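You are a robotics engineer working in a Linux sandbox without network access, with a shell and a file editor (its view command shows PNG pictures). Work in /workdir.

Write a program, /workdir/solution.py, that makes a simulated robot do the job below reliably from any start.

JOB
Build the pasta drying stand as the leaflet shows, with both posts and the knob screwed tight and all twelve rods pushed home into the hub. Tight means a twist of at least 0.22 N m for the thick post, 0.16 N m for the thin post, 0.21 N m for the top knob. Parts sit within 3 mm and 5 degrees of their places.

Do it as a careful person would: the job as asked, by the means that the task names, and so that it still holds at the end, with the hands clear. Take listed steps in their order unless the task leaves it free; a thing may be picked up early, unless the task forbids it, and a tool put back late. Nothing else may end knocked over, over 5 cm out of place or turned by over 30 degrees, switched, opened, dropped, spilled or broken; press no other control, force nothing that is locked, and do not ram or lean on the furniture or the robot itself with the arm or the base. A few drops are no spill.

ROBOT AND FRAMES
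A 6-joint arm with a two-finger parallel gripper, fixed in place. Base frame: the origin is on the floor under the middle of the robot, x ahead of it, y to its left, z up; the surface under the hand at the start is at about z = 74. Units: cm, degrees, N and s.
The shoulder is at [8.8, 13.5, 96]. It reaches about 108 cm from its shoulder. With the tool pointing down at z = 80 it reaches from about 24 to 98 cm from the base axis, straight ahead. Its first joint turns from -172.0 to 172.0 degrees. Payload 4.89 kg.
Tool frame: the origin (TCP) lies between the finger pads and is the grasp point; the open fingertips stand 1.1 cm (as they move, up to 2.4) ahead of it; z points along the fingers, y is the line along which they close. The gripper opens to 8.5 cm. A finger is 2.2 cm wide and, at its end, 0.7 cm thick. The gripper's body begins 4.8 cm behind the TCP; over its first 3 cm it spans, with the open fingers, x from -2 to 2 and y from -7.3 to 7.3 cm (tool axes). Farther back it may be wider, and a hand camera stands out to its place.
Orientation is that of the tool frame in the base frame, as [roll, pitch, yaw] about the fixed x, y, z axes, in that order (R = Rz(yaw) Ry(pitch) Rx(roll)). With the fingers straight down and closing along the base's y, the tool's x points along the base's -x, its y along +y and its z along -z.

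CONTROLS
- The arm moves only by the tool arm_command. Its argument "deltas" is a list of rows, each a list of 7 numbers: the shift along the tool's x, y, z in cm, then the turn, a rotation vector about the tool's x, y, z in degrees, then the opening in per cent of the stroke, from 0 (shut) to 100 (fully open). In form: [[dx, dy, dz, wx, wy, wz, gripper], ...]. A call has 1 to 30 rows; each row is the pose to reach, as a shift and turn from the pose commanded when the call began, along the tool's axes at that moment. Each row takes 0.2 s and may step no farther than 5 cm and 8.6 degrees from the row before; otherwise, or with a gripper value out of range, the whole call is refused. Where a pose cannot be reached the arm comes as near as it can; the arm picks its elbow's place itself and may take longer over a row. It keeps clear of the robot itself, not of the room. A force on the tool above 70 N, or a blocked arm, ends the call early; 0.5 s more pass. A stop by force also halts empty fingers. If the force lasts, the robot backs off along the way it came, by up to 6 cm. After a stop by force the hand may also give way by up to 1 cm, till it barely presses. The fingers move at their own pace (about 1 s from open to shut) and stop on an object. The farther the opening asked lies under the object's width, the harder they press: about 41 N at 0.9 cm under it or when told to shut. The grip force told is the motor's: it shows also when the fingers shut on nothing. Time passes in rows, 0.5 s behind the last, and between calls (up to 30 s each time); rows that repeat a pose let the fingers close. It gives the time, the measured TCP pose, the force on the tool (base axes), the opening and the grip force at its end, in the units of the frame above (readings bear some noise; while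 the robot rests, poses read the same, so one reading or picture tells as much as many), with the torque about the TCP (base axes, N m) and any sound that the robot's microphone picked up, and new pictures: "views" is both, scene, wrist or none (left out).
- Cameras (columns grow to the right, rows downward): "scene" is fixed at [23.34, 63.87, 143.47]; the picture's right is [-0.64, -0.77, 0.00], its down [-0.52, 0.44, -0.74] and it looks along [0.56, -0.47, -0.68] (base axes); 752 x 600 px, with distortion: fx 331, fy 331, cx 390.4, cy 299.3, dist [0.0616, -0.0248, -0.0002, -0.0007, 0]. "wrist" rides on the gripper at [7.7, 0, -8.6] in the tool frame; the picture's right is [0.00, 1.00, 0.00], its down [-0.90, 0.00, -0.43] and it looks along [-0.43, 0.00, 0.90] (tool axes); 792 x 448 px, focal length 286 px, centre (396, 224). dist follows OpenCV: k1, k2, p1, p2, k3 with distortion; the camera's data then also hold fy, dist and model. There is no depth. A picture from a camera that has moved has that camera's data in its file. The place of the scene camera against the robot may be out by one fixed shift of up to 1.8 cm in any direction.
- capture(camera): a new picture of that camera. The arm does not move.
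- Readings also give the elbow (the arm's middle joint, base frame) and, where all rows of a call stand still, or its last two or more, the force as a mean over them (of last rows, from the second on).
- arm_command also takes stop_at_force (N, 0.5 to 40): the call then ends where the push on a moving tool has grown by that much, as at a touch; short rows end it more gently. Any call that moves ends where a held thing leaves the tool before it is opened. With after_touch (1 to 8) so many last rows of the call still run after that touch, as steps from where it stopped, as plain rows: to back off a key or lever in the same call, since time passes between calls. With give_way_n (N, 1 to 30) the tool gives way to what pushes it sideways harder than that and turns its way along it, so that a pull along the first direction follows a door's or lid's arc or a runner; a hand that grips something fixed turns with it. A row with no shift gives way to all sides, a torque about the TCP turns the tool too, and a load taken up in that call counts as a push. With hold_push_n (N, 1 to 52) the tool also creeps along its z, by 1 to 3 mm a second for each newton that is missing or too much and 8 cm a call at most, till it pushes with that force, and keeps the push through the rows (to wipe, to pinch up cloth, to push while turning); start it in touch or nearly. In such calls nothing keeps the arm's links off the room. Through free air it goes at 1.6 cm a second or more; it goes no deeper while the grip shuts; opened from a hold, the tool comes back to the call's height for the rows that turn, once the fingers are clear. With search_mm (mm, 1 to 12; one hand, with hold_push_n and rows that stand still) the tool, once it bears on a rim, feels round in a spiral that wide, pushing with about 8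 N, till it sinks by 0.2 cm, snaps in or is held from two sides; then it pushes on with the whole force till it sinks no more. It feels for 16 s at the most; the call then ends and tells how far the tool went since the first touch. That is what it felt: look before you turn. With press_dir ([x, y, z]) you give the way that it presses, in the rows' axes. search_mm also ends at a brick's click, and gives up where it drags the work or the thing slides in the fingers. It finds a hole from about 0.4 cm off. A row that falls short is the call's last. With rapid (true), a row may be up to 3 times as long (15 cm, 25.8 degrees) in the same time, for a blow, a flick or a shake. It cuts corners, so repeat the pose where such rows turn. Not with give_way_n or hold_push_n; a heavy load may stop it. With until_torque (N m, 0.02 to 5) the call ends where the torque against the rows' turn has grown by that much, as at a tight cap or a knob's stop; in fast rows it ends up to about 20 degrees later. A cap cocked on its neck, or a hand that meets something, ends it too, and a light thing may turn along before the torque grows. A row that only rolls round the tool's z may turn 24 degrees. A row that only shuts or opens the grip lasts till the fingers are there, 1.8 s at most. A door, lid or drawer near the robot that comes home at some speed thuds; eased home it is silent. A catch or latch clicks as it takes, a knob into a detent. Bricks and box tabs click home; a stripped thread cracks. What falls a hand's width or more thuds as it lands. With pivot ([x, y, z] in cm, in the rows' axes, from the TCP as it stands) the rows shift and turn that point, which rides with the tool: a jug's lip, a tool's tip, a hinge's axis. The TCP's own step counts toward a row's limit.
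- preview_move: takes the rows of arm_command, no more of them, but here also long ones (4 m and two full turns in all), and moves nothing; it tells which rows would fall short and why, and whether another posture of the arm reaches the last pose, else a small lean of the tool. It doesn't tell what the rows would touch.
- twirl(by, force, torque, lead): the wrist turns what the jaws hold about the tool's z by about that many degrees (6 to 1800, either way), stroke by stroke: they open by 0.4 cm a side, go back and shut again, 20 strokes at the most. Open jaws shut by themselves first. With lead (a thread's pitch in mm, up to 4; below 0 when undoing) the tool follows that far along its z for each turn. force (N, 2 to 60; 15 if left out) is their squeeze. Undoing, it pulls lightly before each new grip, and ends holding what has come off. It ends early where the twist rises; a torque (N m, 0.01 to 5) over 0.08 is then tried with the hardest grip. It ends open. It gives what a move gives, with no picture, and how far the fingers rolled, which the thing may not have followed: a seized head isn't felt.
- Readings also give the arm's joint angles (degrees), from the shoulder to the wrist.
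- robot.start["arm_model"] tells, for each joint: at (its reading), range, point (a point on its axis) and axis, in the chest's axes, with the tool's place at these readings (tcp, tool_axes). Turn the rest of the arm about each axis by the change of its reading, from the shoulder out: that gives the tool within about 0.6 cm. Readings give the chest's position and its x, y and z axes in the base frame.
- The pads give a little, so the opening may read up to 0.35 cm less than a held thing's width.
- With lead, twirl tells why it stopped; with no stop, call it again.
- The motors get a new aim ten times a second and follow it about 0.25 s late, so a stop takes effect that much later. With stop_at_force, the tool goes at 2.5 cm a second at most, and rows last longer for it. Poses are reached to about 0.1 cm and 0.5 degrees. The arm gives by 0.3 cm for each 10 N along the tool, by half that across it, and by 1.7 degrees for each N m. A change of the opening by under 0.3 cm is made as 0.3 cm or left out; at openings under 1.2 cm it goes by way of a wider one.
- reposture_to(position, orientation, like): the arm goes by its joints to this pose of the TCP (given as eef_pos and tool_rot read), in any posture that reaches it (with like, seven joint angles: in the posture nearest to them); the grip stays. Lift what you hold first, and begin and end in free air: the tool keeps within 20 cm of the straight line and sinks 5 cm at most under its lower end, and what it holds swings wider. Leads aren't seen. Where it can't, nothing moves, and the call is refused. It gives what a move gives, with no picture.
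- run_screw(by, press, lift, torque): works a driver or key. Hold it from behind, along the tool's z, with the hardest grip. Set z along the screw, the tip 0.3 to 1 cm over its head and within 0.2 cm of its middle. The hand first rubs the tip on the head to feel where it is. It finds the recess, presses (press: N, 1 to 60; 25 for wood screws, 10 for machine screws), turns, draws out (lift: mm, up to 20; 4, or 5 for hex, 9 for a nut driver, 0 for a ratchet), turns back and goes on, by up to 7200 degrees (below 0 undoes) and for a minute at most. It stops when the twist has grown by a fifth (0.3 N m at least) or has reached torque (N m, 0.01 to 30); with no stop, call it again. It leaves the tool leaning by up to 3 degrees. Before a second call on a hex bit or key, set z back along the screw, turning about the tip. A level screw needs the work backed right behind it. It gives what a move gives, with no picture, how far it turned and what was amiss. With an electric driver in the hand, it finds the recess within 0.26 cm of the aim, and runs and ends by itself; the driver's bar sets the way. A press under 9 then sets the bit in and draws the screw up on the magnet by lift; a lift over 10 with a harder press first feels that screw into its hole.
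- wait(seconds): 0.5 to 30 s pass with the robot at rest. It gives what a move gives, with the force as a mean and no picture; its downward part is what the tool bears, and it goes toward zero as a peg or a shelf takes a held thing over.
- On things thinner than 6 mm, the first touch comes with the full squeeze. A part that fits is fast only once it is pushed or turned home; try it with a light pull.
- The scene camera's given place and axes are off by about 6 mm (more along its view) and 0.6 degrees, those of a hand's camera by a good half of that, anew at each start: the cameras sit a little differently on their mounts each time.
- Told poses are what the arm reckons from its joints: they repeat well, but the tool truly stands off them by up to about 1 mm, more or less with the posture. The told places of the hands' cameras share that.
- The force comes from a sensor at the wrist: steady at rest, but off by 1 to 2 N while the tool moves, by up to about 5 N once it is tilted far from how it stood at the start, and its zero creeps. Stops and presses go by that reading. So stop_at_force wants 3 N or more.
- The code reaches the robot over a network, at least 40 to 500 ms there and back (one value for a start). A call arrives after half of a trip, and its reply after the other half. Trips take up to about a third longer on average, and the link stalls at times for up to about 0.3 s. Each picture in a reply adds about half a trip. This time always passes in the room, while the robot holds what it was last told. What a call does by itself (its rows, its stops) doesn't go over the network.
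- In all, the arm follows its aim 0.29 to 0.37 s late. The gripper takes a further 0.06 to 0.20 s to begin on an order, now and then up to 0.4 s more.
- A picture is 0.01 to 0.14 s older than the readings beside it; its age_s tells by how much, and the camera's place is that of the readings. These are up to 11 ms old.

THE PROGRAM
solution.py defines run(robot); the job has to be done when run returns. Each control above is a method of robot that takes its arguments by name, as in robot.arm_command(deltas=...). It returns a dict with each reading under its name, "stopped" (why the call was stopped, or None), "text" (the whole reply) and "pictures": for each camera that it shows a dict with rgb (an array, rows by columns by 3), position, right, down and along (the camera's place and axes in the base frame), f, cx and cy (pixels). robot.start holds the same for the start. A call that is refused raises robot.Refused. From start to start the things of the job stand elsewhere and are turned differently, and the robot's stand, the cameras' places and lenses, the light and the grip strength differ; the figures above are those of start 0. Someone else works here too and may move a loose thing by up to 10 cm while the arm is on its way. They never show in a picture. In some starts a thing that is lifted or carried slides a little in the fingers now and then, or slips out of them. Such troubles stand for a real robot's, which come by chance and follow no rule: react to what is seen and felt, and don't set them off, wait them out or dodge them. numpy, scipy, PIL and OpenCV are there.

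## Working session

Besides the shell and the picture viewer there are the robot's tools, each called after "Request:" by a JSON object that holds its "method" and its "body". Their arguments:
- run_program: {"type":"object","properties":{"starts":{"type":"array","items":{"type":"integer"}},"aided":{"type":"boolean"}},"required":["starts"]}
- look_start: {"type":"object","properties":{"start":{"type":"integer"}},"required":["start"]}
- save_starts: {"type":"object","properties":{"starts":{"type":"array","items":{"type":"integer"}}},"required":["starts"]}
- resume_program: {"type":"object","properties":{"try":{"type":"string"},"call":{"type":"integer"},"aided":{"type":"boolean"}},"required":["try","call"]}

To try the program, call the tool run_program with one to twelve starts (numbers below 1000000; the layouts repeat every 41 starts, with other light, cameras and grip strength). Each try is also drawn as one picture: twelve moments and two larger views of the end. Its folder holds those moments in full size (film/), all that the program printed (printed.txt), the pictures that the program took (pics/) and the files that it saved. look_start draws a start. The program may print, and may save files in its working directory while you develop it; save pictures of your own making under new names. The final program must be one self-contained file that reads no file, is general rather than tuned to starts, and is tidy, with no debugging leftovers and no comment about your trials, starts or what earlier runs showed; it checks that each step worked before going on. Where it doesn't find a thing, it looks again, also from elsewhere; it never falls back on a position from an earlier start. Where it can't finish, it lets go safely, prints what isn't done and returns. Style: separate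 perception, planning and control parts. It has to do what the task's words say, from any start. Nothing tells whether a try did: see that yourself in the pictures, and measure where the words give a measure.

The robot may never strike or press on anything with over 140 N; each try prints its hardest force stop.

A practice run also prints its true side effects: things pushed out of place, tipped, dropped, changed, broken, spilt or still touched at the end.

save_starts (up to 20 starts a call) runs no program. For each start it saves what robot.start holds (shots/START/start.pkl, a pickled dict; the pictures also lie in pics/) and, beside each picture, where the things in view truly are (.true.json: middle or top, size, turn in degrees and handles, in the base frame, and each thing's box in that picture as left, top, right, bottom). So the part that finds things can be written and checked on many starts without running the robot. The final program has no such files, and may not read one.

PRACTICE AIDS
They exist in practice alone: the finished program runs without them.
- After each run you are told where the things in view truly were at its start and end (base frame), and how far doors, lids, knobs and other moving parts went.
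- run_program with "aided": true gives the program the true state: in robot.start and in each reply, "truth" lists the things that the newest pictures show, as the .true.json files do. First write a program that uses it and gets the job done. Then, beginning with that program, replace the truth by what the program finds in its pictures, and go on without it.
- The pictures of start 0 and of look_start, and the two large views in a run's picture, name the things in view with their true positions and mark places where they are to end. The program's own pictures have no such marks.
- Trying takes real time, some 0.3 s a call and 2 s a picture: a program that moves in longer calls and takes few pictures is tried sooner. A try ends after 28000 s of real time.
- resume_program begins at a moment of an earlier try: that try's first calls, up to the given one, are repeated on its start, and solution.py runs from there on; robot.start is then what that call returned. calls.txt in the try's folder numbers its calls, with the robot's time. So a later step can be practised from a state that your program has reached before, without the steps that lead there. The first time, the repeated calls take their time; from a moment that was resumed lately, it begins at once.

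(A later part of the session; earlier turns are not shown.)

Request:
{"method": "run_program", "body": {"starts": [11,13,19,30,33,39,37,16]}}

```text
start 11: the program ran to its end; ended at 1230 s after 538 calls; force stops 0; side effects: none; picture: runs/034_start11/film.png
truly, at the start (base frame, cm): marble foot middle [53.6, -43.2, 76.2], turned -115.0 degrees; flour dish middle [100.4, -34.7, 75.2], turned 68.0 degrees; rod hub middle [34.1, -78.0, 75.8], turned -90.0 degrees; brass collar middle [67.0, -24.3, 74.5], turned -57.0 degrees; drying rod middle [86.6, -3.8, 76.1], turned -27.0 degrees; drying rod middle [85.1, -6.7, 76.1], turned -27.0 degrees; drying rod middle [83.7, -9.5, 76.1], turned -27.0 degrees; drying rod middle [82.2, -12.4, 76.1], turned -27.0 degrees; drying rod middle [80.8, -15.3, 76.1], turned -27.0 degrees; drying rod middle [79.3, -18.1, 76.1], turned -27.0 degrees; drying rod middle [33.6, -49.8, 76.1], turned -56.0 degrees; drying rod middle [31.0, -51.6, 76.1], turned -56.0 degrees; drying rod middle [28.3, -53.4, 76.1], turned -56.0 degrees; drying rod middle [25.7, -55.2, 76.1], turned -56.0 degrees; drying rod middle [23.0, -57.0, 76.1], turned -56.0 degrees; drying rod middle [20.4, -58.8, 76.1], turned -56.0 degrees
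truly, at the end (base frame, cm): marble foot middle [53.5, -43.2, 76.2], turned -115.0 degrees; flour dish middle [53.5, -43.3, 77.4], turned 46.0 degrees; rod hub middle [53.5, -43.2, 95.9], turned -74.0 degrees; brass collar middle [53.5, -43.3, 98.2], turned -73.0 degrees; drying rod middle [60.5, -35.9, 95.1], turned -134.0 degrees; drying rod middle [56.0, -33.4, 95.1], turned -104.0 degrees; drying rod middle [50.7, -33.4, 95.0], turned -74.0 degrees; drying rod middle [46.2, -36.2, 95.0], turned -43.0 degrees; drying rod middle [43.7, -40.8, 95.0], turned -14.0 degrees; drying rod middle [46.5, -50.4, 95.1], turned 46.0 degrees; drying rod middle [60.8, -50.2, 95.1], turned 137.0 degrees; drying rod middle [63.3, -45.6, 95.1], turned 166.0 degrees; drying rod middle [56.3, -52.9, 95.1], turned 106.0 degrees; drying rod middle [51.1, -53.0, 95.1], turned 76.0 degrees; drying rod middle [63.3, -40.4, 95.1], turned -164.0 degrees; drying rod middle [43.8, -46.0, 95.1], turned 16.0 degrees
Trying again: a move was stopped: stopped in row 15: the held thing left the tool; the commanded pose is now the measured one.
Trying again: a move was stopped: stopped in row 3: the held thing left the tool; the commanded pose is now the measured one.

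start 13: the program ran to its end; ended at 1327 s after 564 calls; force stops 0; side effects: none; picture: runs/034_start13/film.png
truly, at the start (base frame, cm): marble foot middle [55.6, -23.2, 76.2], turned 151.0 degrees; flour dish middle [81.2, -38.9, 75.2], turned 43.0 degrees; rod hub middle [23.8, -74.6, 75.8], turned -35.0 degrees; brass collar middle [53.4, -43.9, 74.5], turned -156.0 degrees; drying rod middle [86.8, -4.3, 76.1], turned -69.0 degrees; drying rod middle [83.8, -5.4, 76.1], turned -69.0 degrees; drying rod middle [80.8, -6.6, 76.1], turned -69.0 degrees; drying rod middle [77.8, -7.7, 76.1], turned -69.0 degrees; drying rod middle [74.8, -8.8, 76.1], turned -69.0 degrees; drying rod middle [71.8, -10.0, 76.1], turned -69.0 degrees; drying rod middle [42.0, -48.6, 76.1], turned -38.0 degrees; drying rod middle [40.1, -51.1, 76.1], turned -38.0 degrees; drying rod middle [38.1, -53.6, 76.1], turned -38.0 degrees; drying rod middle [36.1, -56.1, 76.1], turned -38.0 degrees; drying rod middle [34.1, -58.6, 76.1], turned -38.0 degrees; drying rod middle [32.1, -61.1, 76.1], turned -38.0 degrees
truly, at the end (base frame, cm): marble foot middle [55.6, -23.2, 76.2], turned 151.0 degrees; flour dish middle [55.7, -23.2, 77.4], turned 45.0 degrees; rod hub middle [55.5, -23.2, 95.9], turned -23.0 degrees; brass collar middle [55.5, -23.2, 98.2], turned -145.0 degrees; drying rod middle [61.6, -31.3, 95.0], turned -53.0 degrees; drying rod middle [65.6, -21.9, 95.1], turned -173.0 degrees; drying rod middle [59.5, -13.8, 95.1], turned -113.0 degrees; drying rod middle [54.2, -13.1, 95.1], turned -83.0 degrees; drying rod middle [49.4, -15.1, 95.1], turned 127.0 degrees; drying rod middle [46.2, -19.3, 95.0], turned -23.0 degrees; drying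 rod middle [45.5, -24.4, 95.1], turned 7.0 degrees; drying rod middle [63.6, -17.1, 95.1], turned -143.0 degrees; drying rod middle [64.9, -27.1, 95.1], turned 157.0 degrees; drying rod middle [56.8, -33.2, 95.1], turned 97.0 degrees; drying rod middle [47.5, -29.3, 95.1], turned 37.0 degrees; drying rod middle [51.6, -32.5, 95.1], turned 67.0 degrees
Trying again: a move was stopped: stopped in row 16: the held thing left the tool; the commanded pose is now the measured one.
Trying again: the rod hub did not go over the stud.
Trying again: the rod hub did not go over the stud.
Trying again: the rod hub did not go over the stud.

start 19: the program ran to its end; ended at 1085 s after 513 calls; force stops 0; side effects: none; picture: runs/034_start19/film.png
truly, at the start (base frame, cm): marble foot middle [57.2, -25.8, 76.2], turned 47.0 degrees; flour dish middle [91.7, -18.6, 75.2], turned -124.0 degrees; rod hub middle [43.9, -70.0, 75.8], turned -113.0 degrees; brass collar middle [79.5, -43.9, 74.5], turned -91.0 degrees; drying rod middle [75.9, 4.6, 76.1], turned -27.0 degrees; drying rod middle [74.5, 1.8, 76.1], turned -27.0 degrees; drying rod middle [73.0, -1.1, 76.1], turned -27.0 degrees; drying rod middle [71.5, -3.9, 76.1], turned -27.0 degrees; drying rod middle [70.0, -6.8, 76.1], turned -27.0 degrees; drying rod middle [68.6, -9.6, 76.1], turned -27.0 degrees; drying rod middle [34.4, -41.9, 76.1], turned -32.0 degrees; drying rod middle [32.7, -44.6, 76.1], turned -32.0 degrees; drying rod middle [31.0, -47.3, 76.1], turned -32.0 degrees; drying rod middle [29.3, -50.1, 76.1], turned -32.0 degrees; drying rod middle [27.6, -52.8, 76.1], turned -32.0 degrees; drying rod middle [25.9, -55.5, 76.1], turned -32.0 degrees
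truly, at the end (base frame, cm): marble foot middle [57.2, -25.6, 76.2], turned 46.0 degrees; flour dish middle [57.2, -25.7, 77.4], turned -139.0 degrees; rod hub middle [57.1, -25.7, 95.9], turned -108.0 degrees; brass collar middle [57.2, -25.7, 98.2], turned -108.0 degrees; drying rod middle [50.4, -18.2, 95.1], turned -48.0 degrees; drying rod middle [60.3, -16.1, 95.1], turned -109.0 degrees; drying rod middle [54.0, -35.3, 95.1], turned 72.0 degrees; drying rod middle [66.8, -28.8, 95.0], turned 162.0 degrees; drying rod middle [59.3, -35.6, 95.0], turned 102.0 degrees; drying rod middle [63.9, -33.2, 95.1], turned 132.0 degrees; drying rod middle [67.0, -23.6, 95.1], turned -168.0 degrees; drying rod middle [64.7, -18.9, 95.0], turned -138.0 degrees; drying rod middle [55.1, -15.8, 95.1], turned -78.0 degrees; drying rod middle [47.5, -22.6, 95.1], turned -18.0 degrees; drying rod middle [47.2, -27.7, 95.0], turned 11.0 degrees; drying rod middle [49.6, -32.4, 95.1], turned 42.0 degrees

start 30: the program ran to its end; ended at 1145 s after 492 calls; force stops 0; side effects: none; picture: runs/034_start30/film.png
truly, at the start (base frame, cm): marble foot middle [69.5, -19.1, 76.2], turned 45.0 degrees; flour dish middle [110.2, -12.7, 75.2], turned 50.0 degrees; rod hub middle [68.4, -65.4, 75.8], turned 122.0 degrees; brass collar middle [101.6, -27.6, 74.5], turned -155.0 degrees; drying rod middle [97.0, 11.4, 76.1], turned -48.0 degrees; drying rod middle [94.6, 9.2, 76.1], turned -48.0 degrees; drying rod middle [92.2, 7.1, 76.1], turned -48.0 degrees; drying rod middle [89.9, 4.9, 76.1], turned -48.0 degrees; drying rod middle [87.5, 2.8, 76.1], turned -48.0 degrees; drying rod middle [85.1, 0.6, 76.1], turned -48.0 degrees; drying rod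 middle [46.6, -34.8, 76.1], turned -6.0 degrees; drying rod middle [46.3, -38.0, 76.1], turned -6.0 degrees; drying rod middle [45.9, -41.2, 76.1], turned -6.0 degrees; drying rod middle [45.6, -44.4, 76.1], turned -6.0 degrees; drying rod middle [45.3, -47.6, 76.1], turned -6.0 degrees; drying rod middle [45.0, -50.8, 76.1], turned -6.0 degrees
truly, at the end (base frame, cm): marble foot middle [69.4, -19.1, 76.2], turned 44.0 degrees; flour dish middle [69.4, -19.1, 77.4], turned 33.0 degrees; rod hub middle [69.5, -19.1, 95.9], turned 137.0 degrees; brass collar middle [69.3, -19.1, 98.2], turned -168.0 degrees; drying rod middle [62.5, -26.4, 95.1], turned -133.0 degrees; drying rod middle [59.6, -16.7, 95.1], turned -14.0 degrees; drying rod middle [71.9, -9.2, 95.1], turned -104.0 degrees; drying rod middle [67.1, -28.9, 95.1], turned 76.0 degrees; drying rod middle [72.3, -28.8, 95.1], turned 106.0 degrees; drying rod middle [76.8, -26.0, 95.1], turned -44.0 degrees; drying rod middle [79.3, -21.4, 95.0], turned -14.0 degrees; drying rod middle [79.2, -16.2, 95.1], turned 16.0 degrees; drying rod middle [76.4, -11.7, 95.1], turned 47.0 degrees; drying rod middle [66.6, -9.4, 95.0], turned -74.0 degrees; drying rod middle [62.2, -12.1, 95.1], turned -44.0 degrees; drying rod middle [59.8, -21.9, 95.0], turned 16.0 degrees

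start 33: the program ran to its end; ended at 1213 s after 566 calls; force stops 0; side effects: none; picture: runs/034_start33/film.png
truly, at the start (base frame, cm): marble foot middle [71.8, -27.8, 76.2], turned -154.0 degrees; flour dish middle [99.1, -21.0, 75.2], turned -137.0 degrees; rod hub middle [50.0, -65.1, 75.8], turned -85.0 degrees; brass collar middle [76.3, -9.9, 74.5], turned 119.0 degrees; drying rod middle [95.4, 5.8, 76.1], turned -48.0 degrees; drying rod middle [93.0, 3.7, 76.1], turned -48.0 degrees; drying rod middle [90.6, 1.5, 76.1], turned -48.0 degrees; drying rod middle [88.2, -0.6, 76.1], turned -48.0 degrees; drying rod middle [85.8, -2.7, 76.1], turned -48.0 degrees; drying rod middle [83.4, -4.9, 76.1], turned -48.0 degrees; drying rod middle [46.6, -30.4, 76.1], turned -46.0 degrees; drying rod middle [44.4, -32.6, 76.1], turned -46.0 degrees; drying rod middle [42.1, -34.9, 76.1], turned -46.0 degrees; drying rod middle [39.8, -37.1, 76.1], turned -46.0 degrees; drying rod middle [37.5, -39.3, 76.1], turned -46.0 degrees; drying rod middle [35.2, -41.6, 76.1], turned -46.0 degrees
truly, at the end (base frame, cm): marble foot middle [71.8, -27.7, 76.2], turned -158.0 degrees; flour dish middle [71.8, -27.7, 77.4], turned -156.0 degrees; rod hub middle [71.8, -27.8, 95.9], turned -54.0 degrees; brass collar middle [71.8, -27.8, 98.2], turned 102.0 degrees; drying rod middle [76.0, -18.5, 95.1], turned -114.0 degrees; drying rod middle [65.9, -19.5, 95.1], turned -54.0 degrees; drying rod middle [61.8, -28.8, 95.1], turned 6.0 degrees; drying rod middle [63.7, -33.7, 95.1], turned 36.0 degrees; drying rod middle [67.8, -37.0, 95.0], turned 66.0 degrees; drying rod middle [73.0, -37.9, 95.0], turned 96.0 degrees; drying rod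 middle [77.8, -35.9, 95.1], turned 126.0 degrees; drying rod middle [81.1, -31.9, 95.1], turned 156.0 degrees; drying rod middle [81.9, -26.7, 95.1], turned -174.0 degrees; drying rod middle [80.0, -21.8, 95.1], turned -144.0 degrees; drying rod middle [62.6, -23.7, 95.1], turned -24.0 degrees; drying rod middle [70.8, -17.7, 95.1], turned -84.0 degrees

start 39: the program ran to its end; ended at 767 s after 329 calls; force stops 0; side effects: none; picture: runs/034_start39/film.png
truly, at the start (base frame, cm): marble foot middle [67.2, -42.3, 76.2], turned 134.0 degrees; flour dish middle [88.0, -28.2, 75.2], turned -139.0 degrees; rod hub middle [45.2, -73.5, 75.8], turned -129.0 degrees; brass collar middle [79.1, -49.8, 74.5], turned 19.0 degrees; drying rod middle [82.7, -9.5, 76.1], turned -57.0 degrees; drying rod middle [80.0, -11.3, 76.1], turned -57.0 degrees; drying rod middle [77.3, -13.0, 76.1], turned -57.0 degrees; drying rod middle [74.6, -14.7, 76.1], turned -57.0 degrees; drying rod middle [71.9, -16.4, 76.1], turned -57.0 degrees; drying rod middle [69.2, -18.2, 76.1], turned -57.0 degrees; drying rod middle [43.9, -44.7, 76.1], turned -34.0 degrees; drying rod middle [42.0, -47.3, 76.1], turned -34.0 degrees; drying rod middle [40.2, -50.0, 76.1], turned -34.0 degrees; drying rod middle [38.4, -52.6, 76.1], turned -34.0 degrees; drying rod middle [36.6, -55.3, 76.1], turned -34.0 degrees; drying rod middle [34.8, -57.9, 76.1], turned -34.0 degrees
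truly, at the end (base frame, cm): marble foot middle [67.1, -42.3, 76.2], turned 132.0 degrees; flour dish middle [67.2, -42.3, 77.4], turned -155.0 degrees; rod hub middle [67.2, -42.3, 95.9], turned -107.0 degrees; brass collar middle [67.2, -42.3, 98.2], turned 17.0 degrees; drying rod middle [82.7, -9.5, 76.1], turned -57.0 degrees; drying rod middle [80.0, -11.3, 76.1], turned -57.0 degrees; drying rod middle [77.3, -13.0, 76.1], turned -57.0 degrees; drying rod middle [74.6, -14.7, 76.1], turned -57.0 degrees; drying rod middle [71.9, -16.4, 76.1], turned -57.0 degrees; drying rod middle [69.2, -18.2, 76.1], turned -57.0 degrees; drying rod middle [43.9, -44.7, 76.1], turned -34.0 degrees; drying rod middle [42.0, -47.3, 76.1], turned -34.0 degrees; drying rod middle [40.2, -50.0, 76.1], turned -34.0 degrees; drying rod middle [38.4, -52.6, 76.1], turned -34.0 degrees; drying rod middle [36.6, -55.3, 76.1], turned -34.0 degrees; drying rod middle [34.8, -57.9, 76.1], turned -34.0 degrees
Trying again: a move was stopped: stopped in row 8: the held thing left the tool; the commanded pose is now the measured one.
Not finished, as the top knob does not get tight: top knob not tight, 12 rods not home.

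start 37: the program ran to its end; ended at 699 s after 305 calls; force stops 0; side effects: none; picture: runs/034_start37/film.png
truly, at the start (base frame, cm): marble foot middle [73.0, -15.3, 76.2], turned -59.0 degrees; flour dish middle [109.2, -15.5, 75.2], turned -138.0 degrees; rod hub middle [60.7, -70.8, 75.8], turned 91.0 degrees; brass collar middle [103.2, -28.5, 74.5], turned 4.0 degrees; drying rod middle [99.3, 11.3, 76.1], turned -45.0 degrees; drying rod middle [97.1, 9.1, 76.1], turned -45.0 degrees; drying rod middle [94.8, 6.8, 76.1], turned -45.0 degrees; drying rod middle [92.5, 4.5, 76.1], turned -45.0 degrees; drying rod middle [90.3, 2.3, 76.1], turned -45.0 degrees; drying rod middle [88.0, 0.0, 76.1], turned -45.0 degrees; drying rod middle [44.8, -33.7, 76.1], turned -13.0 degrees; drying rod middle [44.1, -36.8, 76.1], turned -13.0 degrees; drying rod middle [43.3, -40.0, 76.1], turned -13.0 degrees; drying rod middle [42.6, -43.1, 76.1], turned -13.0 degrees; drying rod middle [41.9, -46.2, 76.1], turned -13.0 degrees; drying rod middle [41.1, -49.3, 76.1], turned -13.0 degrees
truly, at the end (base frame, cm): marble foot middle [72.8, -15.3, 76.2], turned -62.0 degrees; flour dish middle [72.7, -15.3, 77.4], turned -140.0 degrees; rod hub middle [72.8, -15.3, 95.9], turned 125.0 degrees; brass collar middle [72.8, -15.4, 98.2], turned 12.0 degrees; drying rod middle [99.3, 11.3, 76.1], turned -45.0 degrees; drying rod middle [97.1, 9.1, 76.1], turned -45.0 degrees; drying rod middle [94.8, 6.8, 76.1], turned -45.0 degrees; drying rod middle [92.5, 4.5, 76.1], turned -45.0 degrees; drying rod middle [90.3, 2.3, 76.1], turned -45.0 degrees; drying rod middle [88.0, 0.0, 76.1], turned -45.0 degrees; drying rod middle [44.8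, -33.7, 76.1], turned -13.0 degrees; drying rod middle [44.1, -36.8, 76.1], turned -13.0 degrees; drying rod middle [43.3, -40.0, 76.1], turned -13.0 degrees; drying rod middle [42.6, -43.1, 76.1], turned -13.0 degrees; drying rod middle [41.9, -46.2, 76.1], turned -13.0 degrees; drying rod middle [41.1, -49.3, 76.1], turned -13.0 degrees
Not finished, as the top knob does not get tight: top knob not tight, 12 rods not home.

start 16: the program ran to its end; ended at 973 s after 454 calls; force stops 0; side effects: none; picture: runs/034_start16/film.png
truly, at the start (base frame, cm): marble foot middle [68.3, -34.0, 76.2], turned 45.0 degrees; flour dish middle [101.3, -10.7, 75.2], turned -140.0 degrees; rod hub middle [48.6, -71.2, 75.8], turned -120.0 degrees; brass collar middle [71.9, -19.3, 74.5], turned 160.0 degrees; drying rod middle [87.7, 10.3, 76.1], turned -50.0 degrees; drying rod middle [85.3, 8.3, 76.1], turned -50.0 degrees; drying rod middle [82.8, 6.2, 76.1], turned -50.0 degrees; drying rod middle [80.4, 4.1, 76.1], turned -50.0 degrees; drying rod middle [78.0, 2.1, 76.1], turned -50.0 degrees; drying rod middle [75.5, 0.0, 76.1], turned -50.0 degrees; drying rod middle [43.9, -40.7, 76.1], turned -60.0 degrees; drying rod middle [41.2, -42.3, 76.1], turned -60.0 degrees; drying rod middle [38.4, -43.9, 76.1], turned -60.0 degrees; drying rod middle [35.6, -45.6, 76.1], turned -60.0 degrees; drying rod middle [32.9, -47.2, 76.1], turned -60.0 degrees; drying rod middle [30.1, -48.8, 76.1], turned -60.0 degrees
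truly, at the end (base frame, cm): marble foot middle [68.2, -34.0, 76.2], turned 45.0 degrees; flour dish middle [68.2, -34.1, 77.4], turned -170.0 degrees; rod hub middle [68.3, -34.0, 95.9], turned -90.0 degrees; brass collar middle [68.2, -34.0, 98.2], turned 150.0 degrees; drying rod middle [68.2, -23.9, 95.1], turned -90.0 degrees; drying rod middle [63.3, -25.3, 95.1], turned -60.0 degrees; drying rod middle [59.5, -29.0, 95.1], turned -30.0 degrees; drying rod middle [59.5, -39.1, 95.0], turned 30.0 degrees; drying rod middle [77.1, -29.0, 95.1], turned -150.0 degrees; drying rod middle [63.2, -42.8, 95.1], turned 60.0 degrees; drying rod middle [77.1, -39.0, 95.1], turned 151.0 degrees; drying rod middle [73.4, -42.8, 95.0], turned 120.0 degrees; drying rod middle [78.4, -33.9, 95.1], turned -180.0 degrees; drying rod middle [68.3, -44.1, 95.1], turned 90.0 degrees; drying rod middle [73.4, -25.3, 95.1], turned -120.0 degrees; drying rod middle [58.2, -34.0, 95.1], turned 0.0 degrees
```

```bash
cd /workdir; python3 dev/summ.py runs/034_* | cut -c1-200; for s in 37 39; do echo == $s; sed -n '/>> put_on top knob/,$p' runs/034_start$s/log.txt | grep -v "^  fit fit_loose" | cut -c1-175 | head -75; done
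```

```text
034_start11 t1230 push 12/12 short -0.08..0.05 ex -0.18..-0.12 minsup 0.87 b-22:y0.4 tw 0.46 0.37 0.30 slid 0.4
      >> shift thick post 
      >> shift top knob 
       c43 t157 go/travel 24 [49.77,-53.74,88.43] e stopped in row 15: the held thing left the tool; 
      !! put_on a move was stopped: stopped in row 15: the held th
      >> seek thick post 
      >> shift thick post
       c56 t212 pick/travel 3 [58.26,-57.15,80.05]  stopped in row 3: the held thing left the tool;  
      !! shift a move was stopped: stopped in row 3: the held thin
      !! put_on a move was stopped: stopped in row 3: the held thi
      >> seek thick post 
      >> shift thick post 
      >> shift top knob 
034_start13 t1326 push 12/13 short -0.13..0.08 ex -0.17..-0.01 minsup 0.94 b-8:y0.1 tw 0.33 0.26 0.28 slid
      >> shift thick post
       c93 t283 go/travel 18 [55.75,-23.11,101.82]   stopped in row 16: the held thing left the tool; 
      !! put_on a move was stopped: stopped in row 16: the held th
      !! put_on the rod hub did not go over the stud
      !! put_on the rod hub did not go over the stud
      !! put_on the rod hub did not go over the stud
034_start16 t973 push 12/12 short -0.13..0.10 ex -0.17..-0.00 minsup 0.91 b-23:y0.3 tw 0.28 0.24 0.28 slid
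034_start19 t1085 push 12/13 short -0.13..0.00 ex -0.24..-0.13 minsup 0.96 b22:y0.6 tw 0.06 0.35 0.27 0.33 slid 0.4
      >> shift thick post
034_start30 t1145 push 12/12 short -0.13..0.09 ex -0.18..0.00 minsup 0.97 tw 0.04 0.29 0.39 0.28 slid
      >> shift thick post 
034_start33 t1213 push 12/13 short -0.10..0.08 ex -0.18..0.05 minsup 0.94 b-15:y-0.2 tw 0.06 0.08 0.50 0.38 0.36 slid
      >> shift thick post
034_start37 t699 push 0/0    tw 0.04 0.37 0.27 slid 0.3
      >> shift brass collar
      !! screw the top knob does not get tight
034_start39 t767 push 0/0    tw 0.04 0.31 0.27 slid
      >> shift brass collar
      >> shift top knob
       c161 t427 go/travel 17 [54.26,-56.53,98.7] e stopped in row 8: the held thing left the tool;  
      !! put_on a move was stopped: stopped in row 8: the held thi
      >> seek rod hub 
      !! screw the top knob does not get tight
== 37
>> put_on top knob
>> take top knob 
 c180 t465 go/travel 15 [93.8,-21.71,86.12] e [0.05,0.05,-0.07] q7 8 F [-0.1,0.,0.2] Tz 0.02 w 5.0 0.0  
 look 46
  loose resight top knob [93.75,-21.76,75.71] d [-0.,0.,0.] ang 0.0 sup 1.00 agr 1.00
 c181 t467 take/travel 2 [93.68,-21.72,84.15] e [-0.07,0.04,-0.04] q7 8 F [-0.5,-0.7,0.2] Tz 0.01 w 5.0 0.1  
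 c182 t471 take/feel 17 [93.73,-21.76,77.19] e [-0.02,0.,-0.] q7 8 F [0.7,-0.8,1.] Tz 0.01 w 5.0 0.1  
 look 47
  loose take top knob [93.69,-21.73,75.72] d [-0.05,0.03,0.01] ang 0.0 sup 1.00 agr 1.00
 c183 t472 take/grip 2 [93.73,-21.76,77.2] e [-0.02,0.,0.01] q7 8 F [0.6,-0.7,1.1] Tz 0.01 w 3.23 21.9  
 look 48
  fit take top knob [93.75,-21.7,75.74] d [0.06,0.03,0.01] ang 0.0 sup 0.98
  fit fit_held top knob [93.64,-21.62,75.94] d [-0.12,0.08,0.2] ang 0.6 sup 0.97
 c184 t474 pick/travel 3 [93.74,-21.77,80.22] e [-0.01,-0.01,0.03] q7 8 F [0.,0.9,-0.4] Tz 0.02 w 3.23 21.5  
 c185 t478 go/travel 17 [72.9,-15.3,104.59] e [-0.03,-0.04,-0.07] q7 6 F [0.2,-0.2,-0.2] Tz 0.02 w 3.23 22.2  
 look 49
>> check_load 
  load [-0.01,0.07,3.16] [0.,-0.,-1.] agr 0.98 0.84 slid 0.00
  fit stand_in_place flour dish [72.7,-15.21,77.4] d [-0.25,-0.,0.] ang 0.0 sup 0.92
 c186 t480 put_on/travel 2 [72.88,-15.25,104.11] e [-0.05,0.01,-0.05] q7 6 F [0.,0.2,0.3] Tz 0.02 w 3.23 21.8  
 c187 t481 put_on/feel 6 [72.87,-15.29,102.97] e [-0.06,-0.03,0.01] q7 6 F [-0.3,-0.4,0.4] Tz 0.02 w 3.23 21.7  
 c188 t483 put_on/feel 7 [72.85,-15.32,102.68] e [0.,0.,0.] q7 6 F [-3.2,-0.8,1.5] Tz 0.04 w 3.23 22.2 stopped in row 4: the force on the tool changed  
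 c189 t484 release/grip 2 [72.93,-15.27,102.66] e [0.08,0.05,-0.02] q7 6 F [0.4,-0.1,0.7] Tz 0.02 w 4.91 0.0  
 c190 t485 release/travel 3 [72.92,-15.19,106.7] e [0.05,0.12,0.02] q7 6 F [0.4,0.4,0.2] Tz 0.01 w 4.91 0.0  
>> screw top knob
 c191 t491 go/travel 24 [72.97,-15.21,106.53] e [0.02,-0.,0.03] q7 -160 F [-0.2,-0.2,0.7] Tz 0.0 w 4.63 0.0  
 c192 t494 screw/feel 11 [72.94,-15.17,101.45] e [-0.01,0.04,-0.05] q7 -160 F [-0.4,-0.2,0.8] Tz 0.01 w 4.63 0.1  
 c193 t500 screw/grip 2 [72.85,-15.3,101.47] e [-0.1,-0.09,-0.03] q7 -160 F [-3.3,-3.4,1.1] Tz 0.01 w 3.23 4.7  
 c194 t501 screw/give_way 2 [72.85,-15.3,101.47] e [-0.07,-0.05,-0.03] q7 -160 F [-3.3,-3.4,1.2] Tz 0.0 w 3.23 5.0  
 c195 t502 screw/give_way 2 [72.85,-15.31,101.47] e [-0.03,-0.02,-0.03] q7 -160 F [-3.3,-1.6,0.8] Tz 0.01 w 3.23 4.4  
 c196 t503 screw/give_way 2 [72.85,-15.31,101.47] e [0.,-0.01,-0.03] q7 -160 F [-3.2,-1.5,1.] Tz 0.02 w 3.23 4.8  
 c197 t504 screw/give_way 2 [72.83,-15.32,101.47] e [0.02,-0.,-0.03] q7 -160 F [-1.,-0.7,0.7] Tz 0.01 w 3.23 5.0  
 c198 t508 screw/spin 15 [72.82,-15.3,101.38] e [0.01,0.02,-0.01] q7 160 F [-0.5,-0.6,0.6] Tz 0.04 w 3.21 4.6  
 c199 t509 screw/grip 2 [72.82,-15.3,101.38] e [0.01,0.02,-0.01] q7 160 F [-0.1,-0.3,0.7] Tz 0.01 w 4.24 0.0  
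 c200 t513 screw/roll_to 15 [72.83,-15.32,101.39] e [0.02,-0.,0.] q7 -160 F [0.5,0.1,0.3] Tz -0.01 w 4.24 0.0  
 c201 t514 screw/grip 2 [72.82,-15.32,101.4] e [0.01,-0.,0.01] q7 -160 F [0.1,-0.2,0.5] Tz 0.0 w 3.23 4.4  
 c202 t518 screw/spin 15 [72.83,-15.28,101.28] e [0.02,0.04,0.] q7 160 F [-1.1,-0.6,0.7] Tz 0.05 w 3.23 3.7  
 c203 t519 screw/grip 2 [72.83,-15.29,101.29] e [0.02,0.03,0.01] q7 160 F [-0.5,-0.2,0.7] Tz 0.03 w 4.24 0.1  
 c204 t523 screw/roll_to 15 [72.82,-15.3,101.28] e [0.01,0.02,0.] q7 -160 F [0.,-0.1,0.] Tz 0.02 w 4.24 0.0  
 c205 t529 screw/grip 2 [72.82,-15.31,101.27] e [0.01,0.01,-0.01] q7 -160 F [0.1,-0.4,-0.3] Tz 0.01 w 3.23 4.4  
 c206 t534 screw/spin 15 [72.82,-15.32,101.16] e [0.01,-0.,-0.01] q7 160 F [-0.4,0.1,0.2] Tz 0.03 w 3.21 3.5  
 c207 t535 screw/grip 2 [72.82,-15.32,101.17] e [0.01,-0.,0.] q7 160 F [0.,0.3,0.4] Tz 0.0 w 4.24 0.1  
 c208 t539 screw/roll_to 15 [72.87,-15.31,101.13] e [0.06,0.01,-0.04] q7 -160 F [-0.2,0.6,0.1] Tz 0.01 w 4.24 0.0  
 c209 t540 screw/grip 2 [72.85,-15.34,101.15] e [0.04,-0.02,-0.02] q7 -160 F [-1.2,-1.,0.2] Tz 0.03 w 3.23 4.6  
 c210 t544 screw/spin 15 [72.86,-15.29,101.03] e [0.05,0.03,-0.03] q7 160 F [0.4,-0.3,0.3] Tz 0.05 w 3.23 4.6  
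 c211 t545 screw/grip 2 [72.86,-15.3,101.03] e [0.05,0.02,-0.03] q7 160 F [0.3,-0.3,0.] Tz 0.02 w 4.24 0.2  
 c212 t548 screw/roll_to 15 [72.86,-15.31,101.04] e [0.05,0.01,-0.02] q7 -160 F [0.3,-0.4,0.3] Tz 0.01 w 4.24 0.1  
 c213 t550 screw/grip 2 [72.85,-15.32,101.04] e [0.04,-0.,-0.02] q7 -160 F [-0.1,-0.4,0.5] Tz 0.01 w 3.21 4.3  
 c214 t553 screw/spin 15 [72.85,-15.3,100.95] e [0.04,0.02,0.01] q7 160 F [-0.4,-0.6,-0.1] Tz 0.03 w 3.23 4.4  
 c215 t555 screw/grip 2 [72.85,-15.3,100.95] e [0.04,0.02,0.01] q7 160 F [-0.1,-0.4,0.] Tz 0.03 w 4.24 0.1  
 c216 t558 screw/roll_to 15 [72.84,-15.31,100.94] e [0.03,0.01,-0.] q7 -160 F [-0.1,0.5,-0.2] Tz 0.0 w 4.24 0.1  
 c217 t564 screw/grip 2 [72.85,-15.33,100.96] e [0.04,-0.01,0.02] q7 -160 F [-0.5,0.2,0.7] Tz 0.04 w 3.23 4.4  
 c218 t568 screw/spin 15 [72.83,-15.29,100.83] e [0.02,0.03,-0.] q7 160 F [-0.9,-0.3,0.1] Tz 0.02 w 3.21 4.4  
 c219 t569 screw/grip 2 [72.83,-15.29,100.82] e [0.02,0.03,-0.01] q7 160 F [-0.6,0.1,0.4] Tz 0.02 w 4.24 0.0  
 c220 t573 screw/roll_to 15 [72.83,-15.3,100.81] e [0.02,0.02,-0.09] q7 -160 F [0.2,0.6,-0.5] Tz 0.02 w 4.24 0.1  
 c221 t574 screw/grip 2 [72.81,-15.29,100.95] e [-0.,0.03,0.05] q7 -160 F [-0.5,0.1,0.4] Tz 0.02 w 3.23 4.0  
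 c222 t578 screw/spin 15 [72.86,-15.28,100.77] e [0.05,0.04,-0.02] q7 160 F [0.3,0.1,0.6] Tz 0.08 w 3.23 4.3  
 c223 t579 screw/grip 2 [72.86,-15.28,100.77] e [0.05,0.04,-0.02] q7 160 F [0.5,0.4,0.4] Tz 0.02 w 4.24 0.1  
 c224 t583 screw/roll_to 15 [72.86,-15.27,100.91] e [0.05,0.05,0.01] q7 -160 F [-0.5,0.4,-0.3] Tz 0.01 w 4.24 0.2  
 c225 t589 screw/grip 2 [72.84,-15.29,100.91] e [0.03,0.03,0.01] q7 -160 F [-0.9,-0.9,-0.1] Tz 0.01 w 3.21 4.0  
 c226 t595 screw/spin 15 [72.83,-15.28,100.8] e [0.02,0.04,0.01] q7 160 F [0.1,-0.2,0.] Tz 0.04 w 3.23 4.9  
 c227 t596 screw/grip 2 [72.83,-15.29,100.79] e [0.02,0.03,0.] q7 160 F [-0.1,0.,-0.1] Tz 0.02 w 4.24 0.0  
 c228 t600 screw/roll_to 15 [72.85,-15.29,100.89] e [0.04,0.03,-0.01] q7 -160 F [0.7,-0.3,-0.2] Tz 0.0 w 4.24 0.0  
 c229 t601 screw/grip 2 [72.85,-15.3,100.9] e [0.04,0.02,0.] q7 -160 F [0.5,0.,0.] Tz 0.01 w 3.23 4.5  
 c230 t606 screw/spin 15 [72.83,-15.29,100.78] e [0.02,0.03,-0.01] q7 160 F [0.2,-0.2,-0.2] Tz 0.08 w 3.23 3.7  
 c231 t608 screw/grip 2 [72.83,-15.29,100.78] e [0.02,0.03,-0.01] q7 160 F [0.1,0.2,-0.3] Tz 0.02 w 4.24 0.0  
 c232 t612 screw/roll_to 15 [72.84,-15.31,100.89] e [0.03,0.01,-0.01] q7 -160 F [-0.5,0.2,-0.2] Tz 0.01 w 4.24 0.0  
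 c233 t618 screw/grip 2 [72.84,-15.31,100.9] e [0.03,0.01,0.] q7 -160 F [-0.8,-0.7,-0.1] Tz 0.02 w 3.23 4.3  
 c234 t623 screw/spin 15 [72.82,-15.29,100.78] e [0.01,0.03,-0.01] q7 160 F [0.,-0.6,0.1] Tz 0.07 w 3.23 4.3  
 c235 t624 screw/grip 2 [72.82,-15.29,100.78] e [0.01,0.03,-0.01] q7 160 F [-0.4,-0.1,-0.2] Tz 0.03 w 4.24 0.1  
 c236 t628 screw/roll_to 15 [72.81,-15.3,100.87] e [-0.,0.02,-0.03] q7 -160 F [-0.2,0.2,0.7] Tz 0.01 w 4.24 0.1  
 c237 t634 screw/grip 2 [72.81,-15.31,100.88] e [-0.,0.01,-0.02] q7 -160 F [0.1,-0.3,0.5] Tz 0.02 w 3.23 4.4  
 c238 t640 screw/spin 15 [72.85,-15.32,100.8] e [0.04,-0.,0.01] q7 160 F [0.4,-0.5,0.2] Tz 0.08 w 3.23 3.5  
 c239 t641 screw/grip 2 [72.85,-15.32,100.8] e [0.04,-0.,0.01] q7 160 F [0.4,-0.8,0.2] Tz 0.02 w 4.24 0.1  
 c240 t645 screw/roll_to 15 [72.83,-15.3,100.91] e [0.02,0.02,0.01] q7 -160 F [0.4,-0.4,-0.1] Tz 0.01 w 4.24 0.1  
== 39
>> put_on top knob
>> take top knob 
 c197 t515 go/travel 16 [24.1,-68.99,86.25] e [-0.05,0.05,0.07] q7 4 F [0.7,0.9,-0.4] Tz 0.0 w 5.0 0.0  
 look 55
  loose resight top knob [24.1,-69.11,75.7] d [-0.05,-0.07,0.] ang 0.0 sup 1.00 agr 1.00
 c198 t516 take/travel 2 [24.08,-69.03,84.19] e [-0.02,0.08,0.] q7 4 F [0.2,0.8,-0.6] Tz 0.03 w 5.0 0.1  
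 c199 t520 take/feel 18 [24.1,-69.13,77.15] e [-0.,-0.02,-0.04] q7 4 F [0.7,-0.1,0.3] Tz 0.03 w 5.0 0.1  
 look 56
  loose take top knob [24.08,-69.11,75.72] d [-0.03,-0.,0.01] ang 0.0 sup 1.00 agr 1.00
 c200 t522 take/grip 2 [24.1,-69.12,77.2] e [-0.,-0.01,0.01] q7 4 F [1.,0.2,-0.3] Tz 0.0 w 3.28 21.8  
 look 57
  fit take top knob [24.1,-69.13,75.73] d [0.02,-0.01,0.01] ang 0.0 sup 0.95
  fit fit_held top knob [24.09,-69.02,75.89] d [-0.01,0.11,0.16] ang 0.7 sup 0.98
 c201 t524 pick/travel 3 [24.1,-69.12,80.22] e [-0.,-0.01,0.03] q7 4 F [0.7,0.6,-0.7] Tz 0.01 w 3.28 21.4  
 c202 t529 go/travel 21 [67.13,-42.15,104.69] e [-0.03,0.12,0.02] q7 5 F [0.2,0.2,-0.4] Tz 0.02 w 3.28 21.8  
 look 58
>> check_load 
  load [0.,-0.01,3.17] [-0.,0.,-1.] agr 0.92 0.96 slid 0.00
  fit stand_in_place flour dish [67.15,-42.25,77.4] d [-0.02,0.02,0.] ang 0.0 sup 0.96
 c203 t530 put_on/travel 2 [67.21,-42.27,104.15] e [0.05,-0.,-0.02] q7 5 F [1.,0.1,-1.] Tz 0.02 w 3.28 22.1  
 c204 t532 put_on/feel 6 [67.19,-42.23,102.98] e [0.03,0.04,0.01] q7 5 F [0.6,0.3,-0.8] Tz 0.02 w 3.28 21.3  
 c205 t534 put_on/feel 7 [67.19,-42.25,102.68] e [0.,0.,0.] q7 5 F [1.,-0.5,-0.7] Tz 0.03 w 3.28 22.5 stopped in row 5: the force on the tool changed  
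 c206 t536 release/grip 2 [67.19,-42.25,102.68] e [0.,0.,0.] q7 5 F [0.7,0.,-1.] Tz 0.02 w 5.0 0.1  
 c207 t537 release/travel 3 [67.17,-42.18,106.67] e [-0.01,0.05,-0.01] q7 5 F [-0.3,0.,-1.] Tz 0.0 w 5.0 0.0  
>> screw top knob
 c208 t542 go/travel 23 [67.12,-42.25,106.53] e [-0.05,0.02,0.03] q7 -160 F [-0.2,0.3,-0.9] Tz 0.02 w 4.73 0.2  
 c209 t545 screw/feel 11 [67.14,-42.27,101.49] e [-0.03,0.,-0.01] q7 -160 F [0.7,-0.5,-1.] Tz 0.02 w 4.73 0.1  
 c210 t547 screw/grip 2 [67.15,-42.27,101.51] e [-0.02,0.,0.01] q7 -160 F [1.1,-0.3,-0.3] Tz 0.01 w 3.25 5.2  
 c211 t551 screw/spin 15 [67.14,-42.26,101.41] e [-0.03,0.01,0.02] q7 160 F [1.,0.3,-0.5] Tz 0.04 w 3.25 5.5  
 c212 t553 screw/grip 2 [67.14,-42.25,101.42] e [-0.03,0.02,0.03] q7 160 F [0.8,0.1,-1.] Tz 0.02 w 4.23 0.0  
 c213 t556 screw/roll_to 15 [67.15,-42.31,101.39] e [-0.02,-0.04,0.] q7 -160 F [0.4,0.4,-1.] Tz 0.02 w 4.23 0.1  
 c214 t562 screw/grip 2 [67.16,-42.31,101.41] e [-0.01,-0.04,0.02] q7 -160 F [0.6,0.1,-0.9] Tz 0.02 w 3.25 4.6  
 c215 t566 screw/spin 15 [67.14,-42.25,101.29] e [-0.03,0.02,0.01] q7 160 F [-0.8,2.2,-1.1] Tz 0.05 w 3.2 4.6  
 c216 t567 screw/give_way 2 [67.14,-42.24,101.29] e [-0.01,0.01,0.01] q7 160 F [0.,0.6,-1.5] Tz -0.01 w 3.2 4.1  
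 c217 t569 screw/grip 2 [67.14,-42.24,101.29] e [-0.01,0.01,0.01] q7 160 F [0.4,0.,-1.1] Tz 0.01 w 4.23 0.0  
 c218 t572 screw/roll_to 15 [67.15,-42.24,101.33] e [-0.,0.01,0.05] q7 -160 F [0.4,0.2,-1.] Tz 0.0 w 4.23 0.0  
 c219 t578 screw/grip 2 [67.16,-42.21,101.24] e [0.01,0.04,-0.04] q7 -160 F [0.1,-0.1,-1.1] Tz 0.01 w 3.25 4.6  
 c220 t582 screw/spin 15 [67.13,-42.23,101.12] e [-0.02,0.02,-0.05] q7 160 F [1.2,-0.1,-1.1] Tz 0.05 w 3.25 4.3  
 c221 t584 screw/grip 2 [67.13,-42.23,101.13] e [-0.02,0.02,-0.04] q7 160 F [1.,-0.3,-0.9] Tz 0.02 w 4.23 0.0  
 c222 t587 screw/roll_to 15 [67.13,-42.23,101.13] e [-0.02,0.02,-0.04] q7 -160 F [0.7,-0.4,-0.9] Tz 0.01 w 4.23 0.1  
 c223 t593 screw/grip 2 [67.16,-42.26,101.18] e [0.01,-0.01,0.01] q7 -160 F [0.6,0.4,-1.2] Tz 0.0 w 3.25 4.2  
 c224 t598 screw/spin 15 [67.14,-42.23,101.08] e [-0.01,0.02,0.02] q7 160 F [0.5,0.1,-0.7] Tz 0.04 w 3.25 5.0  
 c225 t599 screw/grip 2 [67.14,-42.23,101.08] e [-0.01,0.02,0.02] q7 160 F [0.4,-0.2,-1.] Tz 0.0 w 4.28 0.2  
 c226 t602 screw/roll_to 15 [67.13,-42.25,101.08] e [-0.02,0.,0.02] q7 -160 F [0.6,-0.2,-1.4] Tz 0.01 w 4.28 0.0  
 c227 t608 screw/grip 2 [67.14,-42.26,101.08] e [-0.01,-0.01,0.02] q7 -160 F [1.5,0.1,-0.8] Tz 0.02 w 3.25 6.0  
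 c228 t613 screw/spin 15 [67.15,-42.24,100.98] e [-0.,0.01,0.04] q7 161 F [0.7,0.5,-1.3] Tz 0.04 w 3.25 6.5  
 c229 t614 screw/grip 2 [67.15,-42.24,100.99] e [-0.,0.01,0.05] q7 160 F [0.4,0.3,-1.5] Tz 0.02 w 4.23 0.2  
 c230 t618 screw/roll_to 15 [67.16,-42.28,100.96] e [0.01,-0.03,0.02] q7 -160 F [0.4,0.6,-1.2] Tz 0.01 w 4.23 0.0  
 c231 t619 screw/grip 2 [67.17,-42.28,100.96] e [0.02,-0.03,0.02] q7 -160 F [0.6,0.5,-1.3] Tz 0.02 w 3.2 4.3  
 c232 t623 screw/spin 15 [67.17,-42.24,100.84] e [0.02,0.01,0.01] q7 160 F [0.4,0.5,-0.9] Tz 0.04 w 3.25 3.9  
 c233 t624 screw/grip 2 [67.17,-42.23,100.84] e [0.02,0.02,0.01] q7 160 F [0.,-0.1,-1.1] Tz 0.01 w 4.23 0.1  
 c234 t628 screw/roll_to 15 [67.11,-42.28,100.9] e [-0.04,-0.03,0.] q7 -160 F [0.6,0.2,-1.4] Tz 0.01 w 4.23 0.0  
 c235 t634 screw/grip 2 [67.14,-42.27,100.92] e [-0.01,-0.02,0.02] q7 -160 F [2.6,0.9,-0.8] Tz 0.03 w 3.25 3.8  
 c236 t635 screw/give_way 2 [67.15,-42.27,100.92] e [-0.03,-0.03,0.02] q7 -160 F [0.9,0.1,-1.6] Tz 0.01 w 3.25 4.3  
 c237 t639 screw/spin 15 [67.13,-42.21,100.81] e [-0.05,0.03,0.02] q7 160 F [0.6,0.3,-1.] Tz 0.06 w 3.25 3.5  
 c238 t640 screw/grip 2 [67.13,-42.21,100.81] e [-0.05,0.03,0.02] q7 160 F [0.4,0.1,-1.1] Tz 0.0 w 4.23 0.2  
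 c239 t644 screw/roll_to 15 [67.17,-42.26,100.93] e [-0.01,-0.02,0.03] q7 -160 F [0.8,-0.1,-0.6] Tz 0.01 w 4.23 0.2  
 c240 t650 screw/grip 2 [67.17,-42.25,100.93] e [-0.01,-0.01,0.03] q7 -160 F [1.,-0.2,-1.5] Tz 0.01 w 3.25 4.4  
 c241 t656 screw/spin 15 [67.17,-42.23,100.81] e [-0.01,0.01,0.02] q7 160 F [0.6,0.1,-1.4] Tz 0.05 w 3.25 4.0  
 c242 t657 screw/grip 2 [67.17,-42.23,100.81] e [-0.01,0.01,0.02] q7 160 F [0.3,0.3,-1.3] Tz -0.01 w 4.23 0.0  
 c243 t661 screw/roll_to 15 [67.18,-42.24,100.91] e [0.,0.,0.01] q7 -160 F [0.7,0.5,-1.3] Tz 0.02 w 4.23 0.2  
 c244 t667 screw/grip 2 [67.13,-42.28,100.93] e [-0.05,-0.04,0.03] q7 -160 F [1.9,1.1,-0.7] Tz 0.01 w 3.25 4.6  
 c245 t673 screw/spin 15 [67.17,-42.24,100.81] e [-0.01,0.,0.02] q7 160 F [0.5,-0.1,-1.5] Tz 0.06 w 3.25 4.1  
 c246 t674 screw/grip 2 [67.16,-42.24,100.8] e [-0.02,0.,0.01] q7 160 F [-0.1,-0.1,-1.1] Tz 0.0 w 4.23 0.1  
 c247 t678 screw/roll_to 15 [67.2,-42.23,100.87] e [0.02,0.01,-0.03] q7 -160 F [0.8,1.,-1.5] Tz 0.0 w 4.23 0.1  
 c248 t684 screw/grip 2 [67.19,-42.24,100.86] e [0.01,0.,-0.04] q7 -160 F [0.,0.1,-1.2] Tz 0.01 w 3.25 3.9  
 c249 t690 screw/spin 15 [67.15,-42.24,100.79] e [-0.03,0.,0.] q7 160 F [0.5,0.1,-1.] Tz 0.06 w 3.25 3.5  
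 c250 t691 screw/grip 2 [67.15,-42.24,100.79] e [-0.03,0.,0.] q7 160 F [0.7,0.1,-1.1] Tz 0.01 w 4.23 0.1  
 c251 t695 screw/roll_to 15 [67.16,-42.26,100.92] e [-0.02,-0.02,0.02] q7 -160 F [0.3,0.1,-1.9] Tz 0.01 w 4.23 0.1  
 c252 t701 screw/grip 2 [67.17,-42.26,100.93] e [-0.01,-0.02,0.03] q7 -160 F [1.,0.1,-1.8] Tz 0.02 w 3.25 3.8  
 c253 t707 screw/spin 15 [67.16,-42.24,100.81] e [-0.02,0.,0.02] q7 160 F [1.1,0.6,-1.1] Tz 0.06 w 3.25 4.7  
 c254 t708 screw/grip 2 [67.16,-42.24,100.82] e [-0.02,0.,0.03] q7 160 F [0.7,0.6,-0.7] Tz 0.0 w 4.23 0.1  
 c255 t712 screw/roll_to 15 [67.2,-42.24,100.86] e [0.02,0.,-0.04] q7 -160 F [0.8,0.,-1.4] Tz 0.01 w 4.23 0.1  
 c256 t713 screw/grip 2 [67.15,-42.24,100.87] e [-0.03,0.,-0.03] q7 -160 F [0.4,-0.2,-1.7] Tz 0.02 w 3.25 4.4  
 c257 t719 screw/spin 15 [67.16,-42.25,100.77] e [-0.02,-0.01,-0.02] q7 160 F [0.8,-0.2,-1.2] Tz 0.08 w 3.25 4.5  
```

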